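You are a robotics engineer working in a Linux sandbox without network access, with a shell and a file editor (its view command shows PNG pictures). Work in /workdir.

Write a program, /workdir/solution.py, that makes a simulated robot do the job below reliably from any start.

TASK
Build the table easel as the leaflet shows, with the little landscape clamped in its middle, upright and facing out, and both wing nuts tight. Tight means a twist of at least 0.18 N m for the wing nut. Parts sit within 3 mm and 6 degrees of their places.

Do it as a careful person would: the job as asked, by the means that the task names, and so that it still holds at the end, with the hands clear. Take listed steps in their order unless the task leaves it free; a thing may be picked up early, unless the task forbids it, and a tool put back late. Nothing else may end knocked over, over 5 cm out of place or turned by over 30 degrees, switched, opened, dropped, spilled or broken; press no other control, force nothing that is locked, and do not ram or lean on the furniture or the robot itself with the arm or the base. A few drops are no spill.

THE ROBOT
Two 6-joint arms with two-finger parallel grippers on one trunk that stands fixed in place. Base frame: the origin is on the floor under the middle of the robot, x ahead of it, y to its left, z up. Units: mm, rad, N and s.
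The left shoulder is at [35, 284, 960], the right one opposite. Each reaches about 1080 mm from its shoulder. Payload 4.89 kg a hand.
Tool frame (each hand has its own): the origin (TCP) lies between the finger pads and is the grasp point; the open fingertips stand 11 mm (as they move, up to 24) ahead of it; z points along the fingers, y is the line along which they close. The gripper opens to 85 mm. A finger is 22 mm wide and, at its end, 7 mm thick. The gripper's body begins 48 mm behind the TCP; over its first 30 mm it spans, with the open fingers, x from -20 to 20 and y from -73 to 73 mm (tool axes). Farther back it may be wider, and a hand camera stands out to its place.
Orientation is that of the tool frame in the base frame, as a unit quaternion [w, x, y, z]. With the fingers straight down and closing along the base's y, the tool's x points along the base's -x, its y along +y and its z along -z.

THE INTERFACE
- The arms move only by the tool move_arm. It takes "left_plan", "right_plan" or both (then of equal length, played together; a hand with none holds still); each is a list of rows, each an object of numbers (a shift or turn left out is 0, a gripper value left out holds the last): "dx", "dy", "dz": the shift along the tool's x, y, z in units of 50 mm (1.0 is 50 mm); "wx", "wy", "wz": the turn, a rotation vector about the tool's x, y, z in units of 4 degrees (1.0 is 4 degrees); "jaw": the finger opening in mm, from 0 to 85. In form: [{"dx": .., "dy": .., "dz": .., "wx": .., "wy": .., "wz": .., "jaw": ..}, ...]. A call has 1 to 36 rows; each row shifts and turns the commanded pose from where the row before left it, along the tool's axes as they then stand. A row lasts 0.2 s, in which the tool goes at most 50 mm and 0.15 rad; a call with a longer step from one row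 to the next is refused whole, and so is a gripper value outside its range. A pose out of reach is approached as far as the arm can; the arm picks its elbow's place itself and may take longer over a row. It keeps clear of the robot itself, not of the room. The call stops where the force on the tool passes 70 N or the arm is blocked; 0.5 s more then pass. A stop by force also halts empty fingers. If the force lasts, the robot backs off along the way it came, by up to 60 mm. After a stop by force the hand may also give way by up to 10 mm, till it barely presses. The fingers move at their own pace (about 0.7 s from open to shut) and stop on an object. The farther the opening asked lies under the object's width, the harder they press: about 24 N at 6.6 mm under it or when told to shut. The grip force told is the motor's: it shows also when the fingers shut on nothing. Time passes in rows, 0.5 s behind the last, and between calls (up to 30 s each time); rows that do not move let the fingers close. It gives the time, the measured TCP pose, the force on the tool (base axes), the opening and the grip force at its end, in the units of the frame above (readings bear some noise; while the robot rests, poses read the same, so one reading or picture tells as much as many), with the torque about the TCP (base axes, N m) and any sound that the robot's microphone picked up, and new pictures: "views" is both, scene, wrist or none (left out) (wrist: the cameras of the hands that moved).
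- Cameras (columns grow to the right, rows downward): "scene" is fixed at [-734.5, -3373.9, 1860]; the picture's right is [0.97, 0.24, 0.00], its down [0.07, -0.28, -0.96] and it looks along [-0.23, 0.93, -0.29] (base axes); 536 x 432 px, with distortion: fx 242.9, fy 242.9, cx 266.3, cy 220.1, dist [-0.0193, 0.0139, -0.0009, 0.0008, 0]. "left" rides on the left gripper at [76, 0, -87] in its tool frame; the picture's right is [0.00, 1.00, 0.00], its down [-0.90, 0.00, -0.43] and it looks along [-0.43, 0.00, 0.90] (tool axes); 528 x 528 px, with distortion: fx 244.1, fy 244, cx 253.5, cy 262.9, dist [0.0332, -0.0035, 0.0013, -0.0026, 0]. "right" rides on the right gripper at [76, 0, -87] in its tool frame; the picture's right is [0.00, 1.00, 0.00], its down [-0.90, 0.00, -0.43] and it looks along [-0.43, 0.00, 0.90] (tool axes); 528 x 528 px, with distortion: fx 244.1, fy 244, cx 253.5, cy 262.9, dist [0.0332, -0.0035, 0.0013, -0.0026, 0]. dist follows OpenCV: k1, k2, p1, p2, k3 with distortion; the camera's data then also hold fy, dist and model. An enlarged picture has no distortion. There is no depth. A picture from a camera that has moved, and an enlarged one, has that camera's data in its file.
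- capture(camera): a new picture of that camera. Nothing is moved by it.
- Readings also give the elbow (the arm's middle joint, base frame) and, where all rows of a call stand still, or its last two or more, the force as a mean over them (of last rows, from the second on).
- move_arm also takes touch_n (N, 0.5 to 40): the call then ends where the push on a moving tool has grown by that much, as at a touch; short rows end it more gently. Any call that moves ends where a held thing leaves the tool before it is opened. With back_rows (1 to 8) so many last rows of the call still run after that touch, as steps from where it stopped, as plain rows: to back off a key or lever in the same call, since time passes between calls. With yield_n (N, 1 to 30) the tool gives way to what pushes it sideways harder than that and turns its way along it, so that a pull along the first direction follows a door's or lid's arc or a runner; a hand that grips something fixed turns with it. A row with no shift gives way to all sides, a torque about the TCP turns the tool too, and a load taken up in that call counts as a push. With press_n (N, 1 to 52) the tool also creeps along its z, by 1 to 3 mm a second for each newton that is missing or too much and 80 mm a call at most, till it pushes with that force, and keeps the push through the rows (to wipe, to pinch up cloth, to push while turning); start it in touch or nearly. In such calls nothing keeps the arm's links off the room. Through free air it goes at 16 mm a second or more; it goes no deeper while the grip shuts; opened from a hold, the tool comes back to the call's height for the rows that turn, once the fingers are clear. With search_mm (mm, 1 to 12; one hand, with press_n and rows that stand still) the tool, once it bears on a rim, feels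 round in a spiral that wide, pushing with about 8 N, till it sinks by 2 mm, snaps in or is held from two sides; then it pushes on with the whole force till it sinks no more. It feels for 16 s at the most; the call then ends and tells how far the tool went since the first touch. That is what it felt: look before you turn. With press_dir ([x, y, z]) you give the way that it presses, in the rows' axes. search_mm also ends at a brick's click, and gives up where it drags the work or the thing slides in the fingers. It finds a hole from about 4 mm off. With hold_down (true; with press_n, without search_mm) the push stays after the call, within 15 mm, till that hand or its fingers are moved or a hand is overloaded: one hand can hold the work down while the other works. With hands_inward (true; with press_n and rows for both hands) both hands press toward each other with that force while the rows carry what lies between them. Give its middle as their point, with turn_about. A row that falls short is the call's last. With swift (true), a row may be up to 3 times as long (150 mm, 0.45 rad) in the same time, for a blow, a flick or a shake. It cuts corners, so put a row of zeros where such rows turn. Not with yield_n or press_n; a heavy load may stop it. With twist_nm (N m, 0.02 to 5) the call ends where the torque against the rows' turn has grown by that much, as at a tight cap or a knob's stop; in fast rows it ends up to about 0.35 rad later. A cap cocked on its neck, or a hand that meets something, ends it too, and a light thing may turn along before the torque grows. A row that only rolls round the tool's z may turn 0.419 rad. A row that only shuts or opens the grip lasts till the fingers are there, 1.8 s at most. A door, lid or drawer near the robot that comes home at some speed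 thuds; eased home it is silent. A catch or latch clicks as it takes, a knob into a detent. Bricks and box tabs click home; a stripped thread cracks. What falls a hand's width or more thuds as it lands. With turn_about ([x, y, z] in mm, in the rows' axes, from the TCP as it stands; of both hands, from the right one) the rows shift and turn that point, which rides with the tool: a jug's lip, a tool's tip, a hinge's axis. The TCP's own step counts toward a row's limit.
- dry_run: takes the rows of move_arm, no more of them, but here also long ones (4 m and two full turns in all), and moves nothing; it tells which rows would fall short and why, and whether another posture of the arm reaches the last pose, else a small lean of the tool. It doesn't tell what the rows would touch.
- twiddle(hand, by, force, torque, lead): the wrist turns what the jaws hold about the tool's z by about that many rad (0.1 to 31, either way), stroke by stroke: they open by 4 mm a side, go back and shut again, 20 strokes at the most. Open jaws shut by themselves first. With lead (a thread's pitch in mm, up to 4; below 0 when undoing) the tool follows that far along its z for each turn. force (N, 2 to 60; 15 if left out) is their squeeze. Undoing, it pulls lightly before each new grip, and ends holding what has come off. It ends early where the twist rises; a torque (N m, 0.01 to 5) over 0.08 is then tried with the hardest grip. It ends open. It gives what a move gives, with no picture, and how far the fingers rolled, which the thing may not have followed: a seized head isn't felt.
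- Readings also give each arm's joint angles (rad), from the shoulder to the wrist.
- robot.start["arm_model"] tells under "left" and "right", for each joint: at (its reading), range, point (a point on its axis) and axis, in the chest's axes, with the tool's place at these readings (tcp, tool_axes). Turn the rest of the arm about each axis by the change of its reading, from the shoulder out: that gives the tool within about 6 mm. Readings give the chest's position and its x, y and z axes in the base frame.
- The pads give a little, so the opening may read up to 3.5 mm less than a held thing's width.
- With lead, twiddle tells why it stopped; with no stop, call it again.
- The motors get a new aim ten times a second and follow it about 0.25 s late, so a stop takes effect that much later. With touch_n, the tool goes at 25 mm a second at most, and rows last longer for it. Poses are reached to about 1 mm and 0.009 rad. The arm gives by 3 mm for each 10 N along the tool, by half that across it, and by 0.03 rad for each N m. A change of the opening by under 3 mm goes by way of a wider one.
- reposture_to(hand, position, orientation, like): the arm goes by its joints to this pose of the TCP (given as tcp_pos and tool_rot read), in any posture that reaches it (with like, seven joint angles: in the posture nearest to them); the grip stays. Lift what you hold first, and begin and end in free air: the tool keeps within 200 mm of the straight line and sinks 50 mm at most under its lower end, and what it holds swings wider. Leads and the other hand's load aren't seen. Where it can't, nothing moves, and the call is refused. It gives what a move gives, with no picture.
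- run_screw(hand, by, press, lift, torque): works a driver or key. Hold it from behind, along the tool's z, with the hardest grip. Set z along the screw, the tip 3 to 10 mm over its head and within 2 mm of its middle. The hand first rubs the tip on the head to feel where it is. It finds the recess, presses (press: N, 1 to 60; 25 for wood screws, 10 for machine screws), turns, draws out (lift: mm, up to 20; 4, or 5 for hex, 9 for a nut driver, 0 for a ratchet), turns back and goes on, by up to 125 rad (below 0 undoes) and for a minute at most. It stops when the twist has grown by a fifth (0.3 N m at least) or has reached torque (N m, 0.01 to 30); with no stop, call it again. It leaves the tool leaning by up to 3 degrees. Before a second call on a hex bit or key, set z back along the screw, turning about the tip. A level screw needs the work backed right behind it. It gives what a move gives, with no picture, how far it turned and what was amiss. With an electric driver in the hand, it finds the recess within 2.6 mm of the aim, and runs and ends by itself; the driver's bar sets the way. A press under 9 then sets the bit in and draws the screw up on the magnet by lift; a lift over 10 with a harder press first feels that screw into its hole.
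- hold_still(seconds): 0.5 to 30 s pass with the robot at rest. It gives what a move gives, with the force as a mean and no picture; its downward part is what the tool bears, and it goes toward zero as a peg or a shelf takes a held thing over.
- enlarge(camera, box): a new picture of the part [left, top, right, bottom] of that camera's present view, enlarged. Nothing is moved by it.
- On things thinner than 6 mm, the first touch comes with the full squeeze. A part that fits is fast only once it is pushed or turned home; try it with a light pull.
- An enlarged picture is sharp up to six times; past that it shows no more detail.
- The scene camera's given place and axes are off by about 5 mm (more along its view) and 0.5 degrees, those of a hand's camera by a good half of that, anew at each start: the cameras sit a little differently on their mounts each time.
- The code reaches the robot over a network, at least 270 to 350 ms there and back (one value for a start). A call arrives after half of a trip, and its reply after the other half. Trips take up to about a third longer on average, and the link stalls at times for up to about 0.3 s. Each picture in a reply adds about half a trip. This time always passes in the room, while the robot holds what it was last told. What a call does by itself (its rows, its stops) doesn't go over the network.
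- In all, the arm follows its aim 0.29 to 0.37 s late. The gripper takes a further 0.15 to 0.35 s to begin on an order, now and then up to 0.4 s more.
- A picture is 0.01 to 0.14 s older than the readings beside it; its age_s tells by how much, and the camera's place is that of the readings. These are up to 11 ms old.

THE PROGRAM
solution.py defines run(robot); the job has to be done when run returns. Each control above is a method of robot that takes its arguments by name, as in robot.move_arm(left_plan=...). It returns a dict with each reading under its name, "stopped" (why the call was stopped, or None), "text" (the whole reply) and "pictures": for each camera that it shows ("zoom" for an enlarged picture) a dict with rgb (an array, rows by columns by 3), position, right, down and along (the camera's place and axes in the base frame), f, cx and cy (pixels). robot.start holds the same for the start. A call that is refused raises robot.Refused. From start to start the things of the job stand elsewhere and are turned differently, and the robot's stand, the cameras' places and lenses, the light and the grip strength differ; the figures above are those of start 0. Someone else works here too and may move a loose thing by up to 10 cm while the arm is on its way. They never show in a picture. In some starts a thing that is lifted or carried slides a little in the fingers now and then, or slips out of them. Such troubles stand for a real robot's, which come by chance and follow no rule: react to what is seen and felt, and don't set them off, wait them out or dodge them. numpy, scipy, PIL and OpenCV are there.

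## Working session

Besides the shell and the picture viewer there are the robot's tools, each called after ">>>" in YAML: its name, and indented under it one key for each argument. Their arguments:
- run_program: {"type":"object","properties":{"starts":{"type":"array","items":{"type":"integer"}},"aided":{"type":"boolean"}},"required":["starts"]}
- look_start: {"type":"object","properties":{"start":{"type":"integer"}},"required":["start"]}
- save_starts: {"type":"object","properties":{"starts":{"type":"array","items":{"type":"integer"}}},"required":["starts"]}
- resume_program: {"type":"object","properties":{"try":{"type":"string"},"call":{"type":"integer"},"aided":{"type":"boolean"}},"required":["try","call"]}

Start 0 reads:
t: 0.0
left_tcp_pos: [623.3, 181.3, 1069.0]
left_tool_rot: [0.001, 0.0, 1.0, 0.0]
left_ft_force: [-0.4, -0.8, -0.2]
left_ft_torque: [0.02, -0.02, -0.01]
left_finger_gap: 85.4
left_grasp_force: 0.1
left_joint angles: [0.18, 0.26, 0.0, 1.464, 1.724, 1.571, 0.18]
left_elbow: [166.2, 394.6, 1371.0]
right_tcp_pos: [617.3, -355.3, 1003.4]
right_tool_rot: [0.0, 0.0, 1.0, 0.0]
right_ft_force: [0.1, 0.2, 0.2]
right_ft_torque: [0.0, 0.0, 0.02]
right_finger_gap: 85.3
right_grasp_force: 0.0
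right_joint angles: [-0.126, 0.18, 0.0, 1.737, 1.916, 1.571, -0.126]
right_elbow: [136.6, -422.0, 1378.5]
chest position: [-0.1, 0.2, 960.1]
chest axes: [[1.0, 0.0, 0.0], [0.0, 1.0, 0.0], [0.0, 0.0, 1.0]]
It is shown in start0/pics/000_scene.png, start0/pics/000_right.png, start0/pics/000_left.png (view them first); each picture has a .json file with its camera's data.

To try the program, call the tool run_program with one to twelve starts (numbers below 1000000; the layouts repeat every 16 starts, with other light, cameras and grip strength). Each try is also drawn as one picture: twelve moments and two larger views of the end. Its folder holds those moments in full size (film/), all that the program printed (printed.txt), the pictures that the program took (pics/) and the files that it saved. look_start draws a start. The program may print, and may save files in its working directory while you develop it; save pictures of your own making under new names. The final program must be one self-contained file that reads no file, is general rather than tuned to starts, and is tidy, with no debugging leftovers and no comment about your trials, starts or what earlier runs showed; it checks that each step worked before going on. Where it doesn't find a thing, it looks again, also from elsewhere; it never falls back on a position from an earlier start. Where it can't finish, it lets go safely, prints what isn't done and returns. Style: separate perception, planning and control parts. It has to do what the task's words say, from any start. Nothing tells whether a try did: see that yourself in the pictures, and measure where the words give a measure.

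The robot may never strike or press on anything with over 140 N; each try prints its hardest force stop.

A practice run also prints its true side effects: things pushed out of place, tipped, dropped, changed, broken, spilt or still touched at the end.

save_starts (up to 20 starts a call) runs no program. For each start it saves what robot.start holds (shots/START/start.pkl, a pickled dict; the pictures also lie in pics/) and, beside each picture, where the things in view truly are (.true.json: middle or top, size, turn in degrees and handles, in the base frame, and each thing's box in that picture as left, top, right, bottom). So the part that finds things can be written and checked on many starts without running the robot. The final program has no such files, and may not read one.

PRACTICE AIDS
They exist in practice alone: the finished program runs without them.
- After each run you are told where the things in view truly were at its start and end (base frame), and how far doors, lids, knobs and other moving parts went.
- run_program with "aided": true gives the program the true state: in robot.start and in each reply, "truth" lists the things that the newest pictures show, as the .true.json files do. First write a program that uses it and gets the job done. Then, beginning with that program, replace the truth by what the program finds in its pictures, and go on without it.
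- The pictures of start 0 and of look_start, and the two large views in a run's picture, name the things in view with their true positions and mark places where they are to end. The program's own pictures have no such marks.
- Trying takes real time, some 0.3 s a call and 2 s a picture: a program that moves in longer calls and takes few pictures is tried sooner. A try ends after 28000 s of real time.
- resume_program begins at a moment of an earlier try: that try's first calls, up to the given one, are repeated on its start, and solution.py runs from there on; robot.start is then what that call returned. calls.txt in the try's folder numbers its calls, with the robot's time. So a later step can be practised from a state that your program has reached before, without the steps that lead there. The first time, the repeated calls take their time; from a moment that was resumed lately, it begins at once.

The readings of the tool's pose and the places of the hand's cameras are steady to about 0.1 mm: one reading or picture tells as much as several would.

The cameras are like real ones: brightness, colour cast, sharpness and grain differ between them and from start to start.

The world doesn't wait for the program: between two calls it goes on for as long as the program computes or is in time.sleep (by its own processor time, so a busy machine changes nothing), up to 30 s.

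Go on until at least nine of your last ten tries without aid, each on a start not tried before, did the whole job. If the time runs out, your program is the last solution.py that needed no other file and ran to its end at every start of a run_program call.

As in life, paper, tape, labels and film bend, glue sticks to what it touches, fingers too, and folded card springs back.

```bash
cd /workdir; ls -laR . | head -50; nproc; free -g; python3 -c "import cv2, numpy, scipy; print(cv2.__version__, numpy.__version__, scipy.__version__)"; for f in start0/pics/*.json; do echo $f; cat $f; echo; done
```

```text
.:
total 16
drwxr-xr-x  4 agent agent 4096 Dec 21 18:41 .
drwxr-xr-x 22 root  root  4096 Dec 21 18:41 ..
drwxr-xr-x  2 agent agent 4096 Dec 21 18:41 pics
drwxr-xr-x  3 agent agent 4096 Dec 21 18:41 start0

./pics:
total 8
drwxr-xr-x 2 agent agent 4096 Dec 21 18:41 .
drwxr-xr-x 4 agent agent 4096 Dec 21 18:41 ..

./start0:
total 12
drwxr-xr-x 3 agent agent 4096 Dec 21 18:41 .
drwxr-xr-x 4 agent agent 4096 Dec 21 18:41 ..
drwxr-xr-x 2 agent agent 4096 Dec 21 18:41 pics

./start0/pics:
total 1064
drwxr-xr-x 2 agent agent   4096 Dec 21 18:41 .
drwxr-xr-x 3 agent agent   4096 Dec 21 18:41 ..
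-rw-r--r-- 1 agent agent    273 Jan  1  1970 000_left.json
-rw-r--r-- 1 agent agent 380172 Jan  1  1970 000_left.png
-rw-r--r-- 1 agent agent    274 Jan  1  1970 000_right.json
-rw-r--r-- 1 agent agent 381965 Jan  1  1970 000_right.png
-rw-r--r-- 1 agent agent    277 Jan  1  1970 000_scene.json
-rw-r--r-- 1 agent agent 299771 Jan  1  1970 000_scene.png
2
               total        used        free      shared  buff/cache   available
Mem:               3           0           3           0           0           3
Swap:              0           0           0
4.12.0 2.3.5 1.16.1
start0/pics/000_left.json
{"position": [546.3, 181.5, 1156.3], "right": [0.0007, 1.0, -0.0017], "down": [0.9031, 0.0002, 0.4296], "along": [0.4296, -0.0018, -0.9031], "f": 244.1, "cx": 253.5, "cy": 262.9, "fy": 244.0, "dist": [0.0332, -0.0035, 0.0013, -0.0026, 0], "model": "radial", "age_s": 0.086}
start0/pics/000_right.json
{"position": [541.1, -355.2, 1090.1], "right": [0.0001, 1.0, -0.0016], "down": [0.9036, 0.0006, 0.4285], "along": [0.4285, -0.0015, -0.9036], "f": 244.1, "cx": 253.5, "cy": 262.9, "fy": 244.0, "dist": [0.0332, -0.0035, 0.0013, -0.0026, 0], "model": "radial", "age_s": 0.092}
start0/pics/000_scene.json
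{"position": [-734.5, -3373.9, 1860.0], "right": [0.9696, 0.2447, 0.0], "down": [0.0713, -0.2827, -0.9566], "along": [-0.2341, 0.9275, -0.2915], "f": 242.9, "cx": 266.3, "cy": 220.1, "fy": 242.9, "dist": [-0.0193, 0.0139, -0.0009, 0.0008, 0], "model": "radial", "age_s": 0.103}
```

View /workdir/start0/pics/000_scene.png

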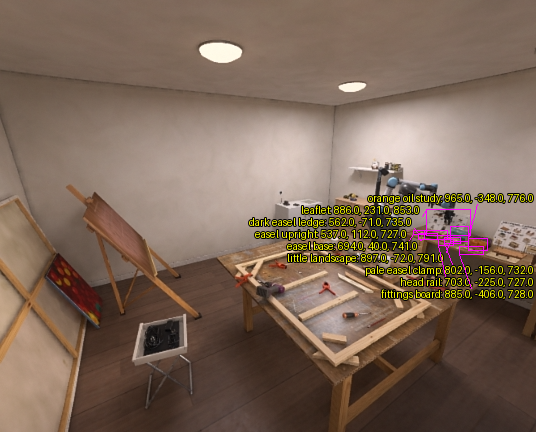

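View /workdir/start0/pics/000_right.png

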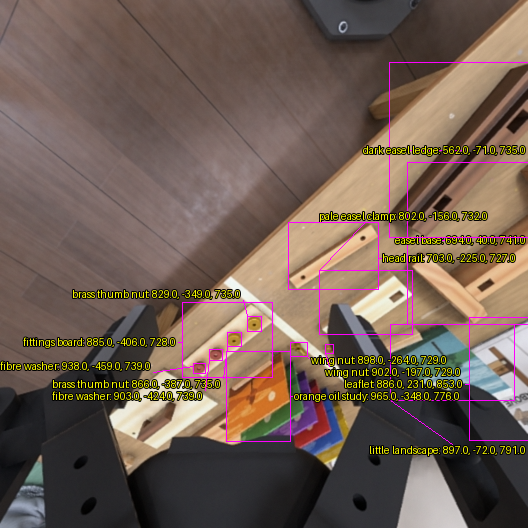

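View /workdir/start0/pics/000_left.png

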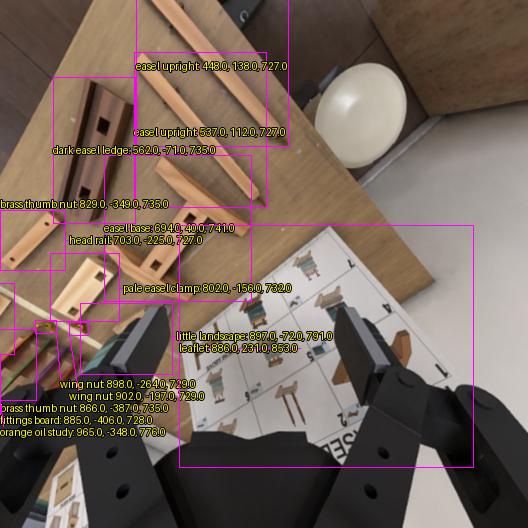

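>>> save_starts:
  starts: [0,1,2,3,4,5,6,7,8,9,10,11,12,13,14,15]

```text
shots/0: start.pkl, pics/000_scene.true.json, pics/000_right.true.json, pics/000_left.true.json
shots/1: start.pkl, pics/000_scene.true.json, pics/000_right.true.json, pics/000_left.true.json
shots/2: start.pkl, pics/000_scene.true.json, pics/000_right.true.json, pics/000_left.true.json
shots/3: start.pkl, pics/000_scene.true.json, pics/000_right.true.json, pics/000_left.true.json
shots/4: start.pkl, pics/000_scene.true.json, pics/000_right.true.json, pics/000_left.true.json
shots/5: start.pkl, pics/000_scene.true.json, pics/000_right.true.json, pics/000_left.true.json
shots/6: start.pkl, pics/000_scene.true.json, pics/000_right.true.json, pics/000_left.true.json
shots/7: start.pkl, pics/000_scene.true.json, pics/000_right.true.json, pics/000_left.true.json
shots/8: start.pkl, pics/000_scene.true.json, pics/000_right.true.json, pics/000_left.true.json
shots/9: start.pkl, pics/000_scene.true.json, pics/000_right.true.json, pics/000_left.true.json
shots/10: start.pkl, pics/000_scene.true.json, pics/000_right.true.json, pics/000_left.true.json
shots/11: start.pkl, pics/000_scene.true.json, pics/000_right.true.json, pics/000_left.true.json
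shots/12: start.pkl, pics/000_scene.true.json, pics/000_right.true.json, pics/000_left.true.json
shots/13: start.pkl, pics/000_scene.true.json, pics/000_right.true.json, pics/000_left.true.json
shots/14: start.pkl, pics/000_scene.true.json, pics/000_right.true.json, pics/000_left.true.json
shots/15: start.pkl, pics/000_scene.true.json, pics/000_right.true.json, pics/000_left.true.json
```

>>> look_start:
  start: 1

```text
t: 0.0
left_tcp_pos: [532.8, 173.9, 1031.8]
left_tool_rot: [0.0, 0.0, 1.0, 0.0]
left_ft_force: [-0.4, 0.2, 0.6]
left_ft_torque: [-0.01, -0.01, 0.0]
left_finger_gap: 85.0
left_grasp_force: 0.1
left_joint angles: [0.225, 0.093, 0.0, 1.759, 1.854, 1.571, 0.227]
left_elbow: [96.7, 402.4, 1384.3]
right_tcp_pos: [534.7, -274.7, 1063.8]
right_tool_rot: [0.0, 0.0, 1.0, 0.0]
right_ft_force: [0.0, 0.6, 0.0]
right_ft_torque: [-0.02, -0.02, -0.01]
right_finger_gap: 85.1
right_grasp_force: 0.1
right_joint angles: [0.024, -0.014, 0.0, 1.789, 1.773, 1.571, 0.024]
right_elbow: [53.6, -413.0, 1384.8]
chest position: [-0.1, 0.2, 960.1]
chest axes: [[1.0, 0.0, 0.0], [0.0, 1.0, 0.0], [0.0, 0.0, 1.0]]
pictures: runs/002_start1/pics/000_scene.png, runs/002_start1/pics/000_right.png, runs/002_start1/pics/000_left.png
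```

```bash
cd /workdir; ls shots/0 shots/0/pics; for f in shots/0/pics/*.true.json; do echo $f; cat $f; echo; done; python3 -c "
import pickle
d=pickle.load(open('shots/0/start.pkl','rb'))
for k,v in d.items():
    if k=='pictures':
        for c,p in v.items(): print(c,{kk:(vv if kk!='rgb' else vv.shape) for kk,vv in p.items()})
    else: print(k,v)
"
```

```text
shots/0:
pics
start.pkl

shots/0/pics:
000_left.json
000_left.png
000_left.true.json
000_right.json
000_right.png
000_right.true.json
000_scene.json
000_scene.png
000_scene.true.json
shots/0/pics/000_left.true.json
{"time_s": 0.0, "things": [{"name": "easel base", "centre": [694.0, 40.0, 741.0], "size": [208.0, 180.0, 42.0], "yaw": -40.0, "tilt": 0, "foot_top_z": [720.0, 762.0], "box": [104, 155, 251, 301]}, {"name": "easel upright", "centre": [537.0, 112.0, 727.0], "size": [32.0, 14.0, 267.0], "yaw": -49.0, "tilt": 90, "foot_top_z": [720.0, 734.0], "box": [134, 52, 266, 207]}, {"name": "easel upright", "centre": [448.0, 138.0, 727.0], "size": [32.0, 14.0, 267.0], "yaw": -44.0, "tilt": 90, "foot_top_z": [720.0, 734.0], "box": [136, -17, 288, 146]}, {"name": "dark easel ledge", "centre": [562.0, -71.0, 735.0], "size": [200.0, 53.0, 30.0], "yaw": -30.0, "tilt": 0, "foot_top_z": [720.0, 750.0], "box": [53, 77, 135, 223]}, {"name": "little landscape", "centre": [897.0, -72.0, 791.0], "size": [180.0, 16.0, 130.0], "yaw": -56.0, "tilt": 0, "foot_top_z": [726.0, 856.0], "box": [80, 303, 172, 374]}, {"name": "pale easel clamp", "centre": [802.0, -156.0, 732.0], "size": [150.0, 53.0, 24.0], "yaw": -43.0, "tilt": 0, "foot_top_z": [720.0, 744.0], "box": [50, 253, 119, 321]}, {"name": "head rail", "centre": [703.0, -225.0, 727.0], "size": [150.0, 24.0, 14.0], "yaw": -51.0, "tilt": 0, "foot_top_z": [720.0, 734.0], "box":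 [0, 210, 65, 270]}, {"name": "wing nut", "centre": [898.0, -264.0, 729.0], "size": [39.0, 15.0, 19.0], "yaw": 57.0, "tilt": 0, "foot_top_z": [720.0, 739.0], "box": [35, 320, 56, 333]}, {"name": "wing nut", "centre": [902.0, -197.0, 729.0], "size": [39.0, 15.0, 19.0], "yaw": 46.0, "tilt": 0, "foot_top_z": [720.0, 739.0], "box": [69, 322, 88, 335]}, {"name": "brass thumb nut", "centre": [829.0, -349.0, 735.0], "size": [26.0, 26.0, 15.0], "yaw": -45.0, "tilt": 0, "foot_top_z": [728.0, 743.0], "box": [-23, 296, -4, 309]}, {"name": "brass thumb nut", "centre": [866.0, -387.0, 735.0], "size": [26.0, 26.0, 15.0], "yaw": -45.0, "tilt": 0, "foot_top_z": [728.0, 743.0], "box": [-29, 311, -14, 324]}, {"name": "leaflet", "centre": [886.0, 231.0, 853.0], "size": [420.0, 193.0, 265.0], "yaw": -47.0, "tilt": 0, "foot_top_z": [720.0, 985.0], "box": [179, 225, 473, 467]}, {"name": "fittings board", "centre": [885.0, -406.0, 728.0], "size": [200.0, 56.0, 17.0], "yaw": -45.0, "tilt": 0, "foot_top_z": [720.0, 737.0], "box": [-29, 283, 14, 354]}, {"name": "fibre washer", "centre": [903.0, -424.0, 739.0], "size": [24.0, 24.0, 4.0], "yaw": -45.0, "tilt": 0, "foot_top_z": [737.0, 741.0]}, {"name": "orange oil study", "centre": [965.0, -348.0, 776.0], "size": [150.0, 4.0, 100.0], "yaw": -45.0, "tilt": 2, "foot_top_z": [726.0, 826.0], "box": [-30, 329, 36, 400]}, {"name": "fibre washer", "centre": [938.0, -459.0, 739.0], "size": [24.0, 24.0, 4.0], "yaw": -45.0, "tilt": 0, "foot_top_z": [737.0, 741.0]}]}
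shots/0/pics/000_right.true.json
{"time_s": 0.0, "things": [{"name": "easel base", "centre": [694.0, 40.0, 741.0], "size": [208.0, 180.0, 42.0], "yaw": -40.0, "tilt": 0, "foot_top_z": [720.0, 762.0], "box": [407, 162, 531, 324]}, {"name": "easel upright", "centre": [537.0, 112.0, 727.0], "size": [32.0, 14.0, 267.0], "yaw": -49.0, "tilt": 90, "foot_top_z": [720.0, 734.0]}, {"name": "easel upright", "centre": [448.0, 138.0, 727.0], "size": [32.0, 14.0, 267.0], "yaw": -44.0, "tilt": 90, "foot_top_z": [720.0, 734.0]}, {"name": "dark easel ledge", "centre": [562.0, -71.0, 735.0], "size": [200.0, 53.0, 30.0], "yaw": -30.0, "tilt": 0, "foot_top_z": [720.0, 750.0], "box": [389, 62, 533, 237]}, {"name": "little landscape", "centre": [897.0, -72.0, 791.0], "size": [180.0, 16.0, 130.0], "yaw": -56.0, "tilt": 0, "foot_top_z": [726.0, 856.0], "box": [390, 324, 514, 400]}, {"name": "pale easel clamp", "centre": [802.0, -156.0, 732.0], "size": [150.0, 53.0, 24.0], "yaw": -43.0, "tilt": 0, "foot_top_z": [720.0, 744.0], "box": [319, 270, 412, 334]}, {"name": "head rail", "centre": [703.0, -225.0, 727.0], "size": [150.0, 24.0, 14.0], "yaw": -51.0, "tilt": 0, "foot_top_z": [720.0, 734.0], "box": [288, 222, 378, 289]}, {"name": "wing nut", "centre": [898.0, -264.0, 729.0], "size": [39.0, 15.0, 19.0], "yaw": 57.0, "tilt": 0, "foot_top_z": [720.0, 739.0], "box": [290, 342, 307, 356]}, {"name": "wing nut", "centre": [902.0, -197.0, 729.0], "size": [39.0, 15.0, 19.0], "yaw": 46.0, "tilt": 0, "foot_top_z": [720.0, 739.0], "box": [325, 344, 333, 353]}, {"name": "brass thumb nut", "centre": [829.0, -349.0, 735.0], "size": [26.0, 26.0, 15.0], "yaw": -45.0, "tilt": 0, "foot_top_z": [728.0, 743.0], "box": [247, 316, 261, 331]}, {"name": "brass thumb nut", "centre": [866.0, -387.0, 735.0], "size": [26.0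, 26.0, 15.0], "yaw": -45.0, "tilt": 0, "foot_top_z": [728.0, 743.0], "box": [227, 332, 241, 346]}, {"name": "leaflet", "centre": [886.0, 231.0, 853.0], "size": [420.0, 193.0, 265.0], "yaw": -47.0, "tilt": 0, "foot_top_z": [720.0, 985.0], "box": [469, 317, 534, 440]}, {"name": "fittings board", "centre": [885.0, -406.0, 728.0], "size": [200.0, 56.0, 17.0], "yaw": -45.0, "tilt": 0, "foot_top_z": [720.0, 737.0], "box": [182, 302, 272, 377]}, {"name": "fibre washer", "centre": [903.0, -424.0, 739.0], "size": [24.0, 24.0, 4.0], "yaw": -45.0, "tilt": 0, "foot_top_z": [737.0, 741.0], "box": [209, 349, 222, 360]}, {"name": "orange oil study", "centre": [965.0, -348.0, 776.0], "size": [150.0, 4.0, 100.0], "yaw": -45.0, "tilt": 2, "foot_top_z": [726.0, 826.0], "box": [226, 351, 290, 441]}, {"name": "fibre washer", "centre": [938.0, -459.0, 739.0], "size": [24.0, 24.0, 4.0], "yaw": -45.0, "tilt": 0, "foot_top_z": [737.0, 741.0], "box": [193, 363, 205, 373]}]}
shots/0/pics/000_scene.true.json
{"time_s": 0.0, "things": [{"name": "easel base", "centre": [694.0, 40.0, 741.0], "size": [208.0, 180.0, 42.0], "yaw": -40.0, "tilt": 0, "foot_top_z": [720.0, 762.0], "box": [424, 230, 447, 239]}, {"name": "easel upright", "centre": [537.0, 112.0, 727.0], "size": [32.0, 14.0, 267.0], "yaw": -49.0, "tilt": 90, "foot_top_z": [720.0, 734.0], "box": [413, 230, 426, 234]}, {"name": "easel upright", "centre": [448.0, 138.0, 727.0], "size": [32.0, 14.0, 267.0], "yaw": -44.0, "tilt": 90, "foot_top_z": [720.0, 734.0]}, {"name": "dark easel ledge", "centre": [562.0, -71.0, 735.0], "size": [200.0, 53.0, 30.0], "yaw": -30.0, "tilt": 0, "foot_top_z": [720.0, 750.0], "box": [418, 233, 437, 239]}, {"name": "little landscape", "centre": [897.0, -72.0, 791.0], "size": [180.0, 16.0, 130.0], "yaw": -56.0, "tilt":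 0, "foot_top_z": [726.0, 856.0], "box": [450, 226, 468, 241]}, {"name": "pale easel clamp", "centre": [802.0, -156.0, 732.0], "size": [150.0, 53.0, 24.0], "yaw": -43.0, "tilt": 0, "foot_top_z": [720.0, 744.0], "box": [444, 237, 460, 243]}, {"name": "head rail", "centre": [703.0, -225.0, 727.0], "size": [150.0, 24.0, 14.0], "yaw": -51.0, "tilt": 0, "foot_top_z": [720.0, 734.0], "box": [438, 239, 453, 245]}, {"name": "wing nut", "centre": [898.0, -264.0, 729.0], "size": [39.0, 15.0, 19.0], "yaw": 57.0, "tilt": 0, "foot_top_z": [720.0, 739.0]}, {"name": "wing nut", "centre": [902.0, -197.0, 729.0], "size": [39.0, 15.0, 19.0], "yaw": 46.0, "tilt": 0, "foot_top_z": [720.0, 739.0]}, {"name": "brass thumb nut", "centre": [829.0, -349.0, 735.0], "size": [26.0, 26.0, 15.0], "yaw": -45.0, "tilt": 0, "foot_top_z": [728.0, 743.0]}, {"name": "brass thumb nut", "centre": [866.0, -387.0, 735.0], "size": [26.0, 26.0, 15.0], "yaw": -45.0, "tilt": 0, "foot_top_z": [728.0, 743.0]}, {"name": "leaflet", "centre": [886.0, 231.0, 853.0], "size": [420.0, 193.0, 265.0], "yaw": -47.0, "tilt": 0, "foot_top_z": [720.0, 985.0], "box": [426, 209, 470, 235]}, {"name": "fittings board", "centre": [885.0, -406.0, 728.0], "size": [200.0, 56.0, 17.0], "yaw": -45.0, "tilt": 0, "foot_top_z": [720.0, 737.0], "box": [459, 246, 483, 254]}, {"name": "fibre washer", "centre": [903.0, -424.0, 739.0], "size": [24.0, 24.0, 4.0], "yaw": -45.0, "tilt": 0, "foot_top_z": [737.0, 741.0]}, {"name": "orange oil study", "centre": [965.0, -348.0, 776.0], "size": [150.0, 4.0, 100.0], "yaw": -45.0, "tilt": 2, "foot_top_z": [726.0, 826.0], "box": [468, 238, 487, 250]}, {"name": "fibre washer", "centre": [938.0, -459.0, 739.0], "size": [24.0, 24.0, 4.0], "yaw": -45.0, "tilt": 0, "foot_top_z": [737.0, 741.0]}]}
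stopped None
text t: 0.0
left_tcp_pos: [623.3, 181.3, 1069.0]
left_tool_rot: [0.001, 0.0, 1.0, 0.0]
left_ft_force: [-0.4, -0.8, -0.2]
left_ft_torque: [0.02, -0.02, -0.01]
left_finger_gap: 85.4
left_grasp_force: 0.1
left_joint angles: [0.18, 0.26, 0.0, 1.464, 1.724, 1.571, 0.18]
left_elbow: [166.2, 394.6, 1371.0]
right_tcp_pos: [617.3, -355.3, 1003.4]
right_tool_rot: [0.0, 0.0, 1.0, 0.0]
right_ft_force: [0.1, 0.2, 0.2]
right_ft_torque: [0.0, 0.0, 0.02]
right_finger_gap: 85.3
right_grasp_force: 0.0
right_joint angles: [-0.126, 0.18, 0.0, 1.737, 1.916, 1.571, -0.126]
right_elbow: [136.6, -422.0, 1378.5]
chest position: [-0.1, 0.2, 960.1]
chest axes: [[1.0, 0.0, 0.0], [0.0, 1.0, 0.0], [0.0, 0.0, 1.0]]
t 0.0
left_tcp_pos [623.3, 181.3, 1069.0]
left_tool_rot [0.001, 0.0, 1.0, 0.0]
left_ft_force [-0.4, -0.8, -0.2]
left_ft_torque [0.02, -0.02, -0.01]
left_finger_gap 85.4
left_grasp_force 0.1
left_joint angles [0.18, 0.26, 0.0, 1.464, 1.724, 1.571, 0.18]
left_elbow [166.2, 394.6, 1371.0]
right_tcp_pos [617.3, -355.3, 1003.4]
right_tool_rot [0.0, 0.0, 1.0, 0.0]
right_ft_force [0.1, 0.2, 0.2]
right_ft_torque [0.0, 0.0, 0.02]
right_finger_gap 85.3
right_grasp_force 0.0
right_joint angles [-0.126, 0.18, 0.0, 1.737, 1.916, 1.571, -0.126]
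right_elbow [136.6, -422.0, 1378.5]
chest position [-0.1, 0.2, 960.1]
chest axes [[1.0, 0.0, 0.0], [0.0, 1.0, 0.0], [0.0, 0.0, 1.0]]
scene {'position': array([ -734.5, -3373.9,  1860. ]), 'right': array([0.9696, 0.2447, 0.    ]), 'down': array([ 0.0713, -0.2827, -0.9566]), 'along': array([-0.2341,  0.9275, -0.2915]), 'f': 242.9, 'cx': 266.3, 'cy': 220.1, 'fy': 242.9, 'dist': array([-0.0193,  0.0139, -0.0009,  0.0008,  0.    ]), 'model': 'radial', 'age_s': 0.103, 'rgb': (432, 536, 3)}
right {'position': array([ 541.1, -355.2, 1090.1]), 'right': array([ 1.0e-04,  1.0e+00, -1.6e-03]), 'down': array([9.036e-01, 6.000e-04, 4.285e-01]), 'along': array([ 0.4285, -0.0015, -0.9036]), 'f': 244.1, 'cx': 253.5, 'cy': 262.9, 'fy': 244.0, 'dist': array([ 0.0332, -0.0035,  0.0013, -0.0026,  0.    ]), 'model': 'radial', 'age_s': 0.092, 'rgb': (528, 528, 3)}
left {'position': array([ 546.3,  181.5, 1156.3]), 'right': array([ 7.0e-04,  1.0e+00, -1.7e-03]), 'down': array([9.031e-01, 2.000e-04, 4.296e-01]), 'along': array([ 0.4296, -0.0018, -0.9031]), 'f': 244.1, 'cx': 253.5, 'cy': 262.9, 'fy': 244.0, 'dist': array([ 0.0332, -0.0035,  0.0013, -0.0026,  0.    ]), 'model': 'radial', 'age_s': 0.086, 'rgb': (528, 528, 3)}
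arm_model {'left': {'at': [0.18029, 0.26023, 0.0, 1.46398, 1.72508, 1.57115, 0.17994], 'range': [[-2.96706, 2.96706], [-1.65806, 1.95477], [0.0, 0.0], [0.03491, 2.86234], [-1.15192, 4.76475], [-2.96706, 2.96706], [-3.05433, 3.05433]], 'point': [[60.0, 420.0, 0.0], [35.3, 284.2, 0.0], [35.3, 284.2, 0.0], [166.3, 393.5, 410.7], [547.4, 324.0, 350.8], [524.7, 199.1, 350.8], [623.1, 181.2, 250.9]], 'axis': [[0.0, 0.0, -1.0], [0.1793, 0.9838, 0.0], [0.0, 0.0, 0.0], [0.1793, 0.9838, 0.0], [-0.1793, -0.9838, 0.0], [0.9838, -0.1793, 0.0009], [-0.001, -0.0002, 1.0]], 'slides': [False, False, False, False, False, False, False], 'tcp': [623.3, 181.2, 108.9], 'tool_axes': [[-1.0, 0.0004, -0.001], [0.0004, 1.0, 0.0002], [0.001, 0.0002, -1.0]]}, 'right': {'at': [-0.12566, 0.17994, 0.0, 1.73608, 1.91585, 1.5708, -0.12566], 'range': [[-2.96706, 2.96706], [-1.65806, 1.95477], [0.0, 0.0], [0.03491, 2.86234], [-1.15192, 4.76475], [-2.96706, 2.96706], [-3.05433, 3.05433]], 'point': [[60.0, -420.0, 0.0], [77.3, -283.1, 0.0], [77.3, -283.1, 0.0], [136.3, -422.6, 418.1], [502.3, -468.8, 285.5], [518.2, -342.8, 285.5], [617.4, -355.4, 185.5]], 'axis': [[0.0, 0.0, 1.0], [0.1254, 0.9921, 0.0], [0.0, 0.0, 0.0], [0.1254, 0.9921, 0.0], [-0.1254, -0.9921, 0.0], [-0.9921, 0.1254, 0.0], [0.0, 0.0, -1.0]], 'slides': [False, False, False, False, False, False, False], 'tcp': [617.4, -355.4, 43.5], 'tool_axes': [[-1.0, 0.0, 0.0], [0.0, 1.0, 0.0], [0.0, 0.0, -1.0]]}}
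```

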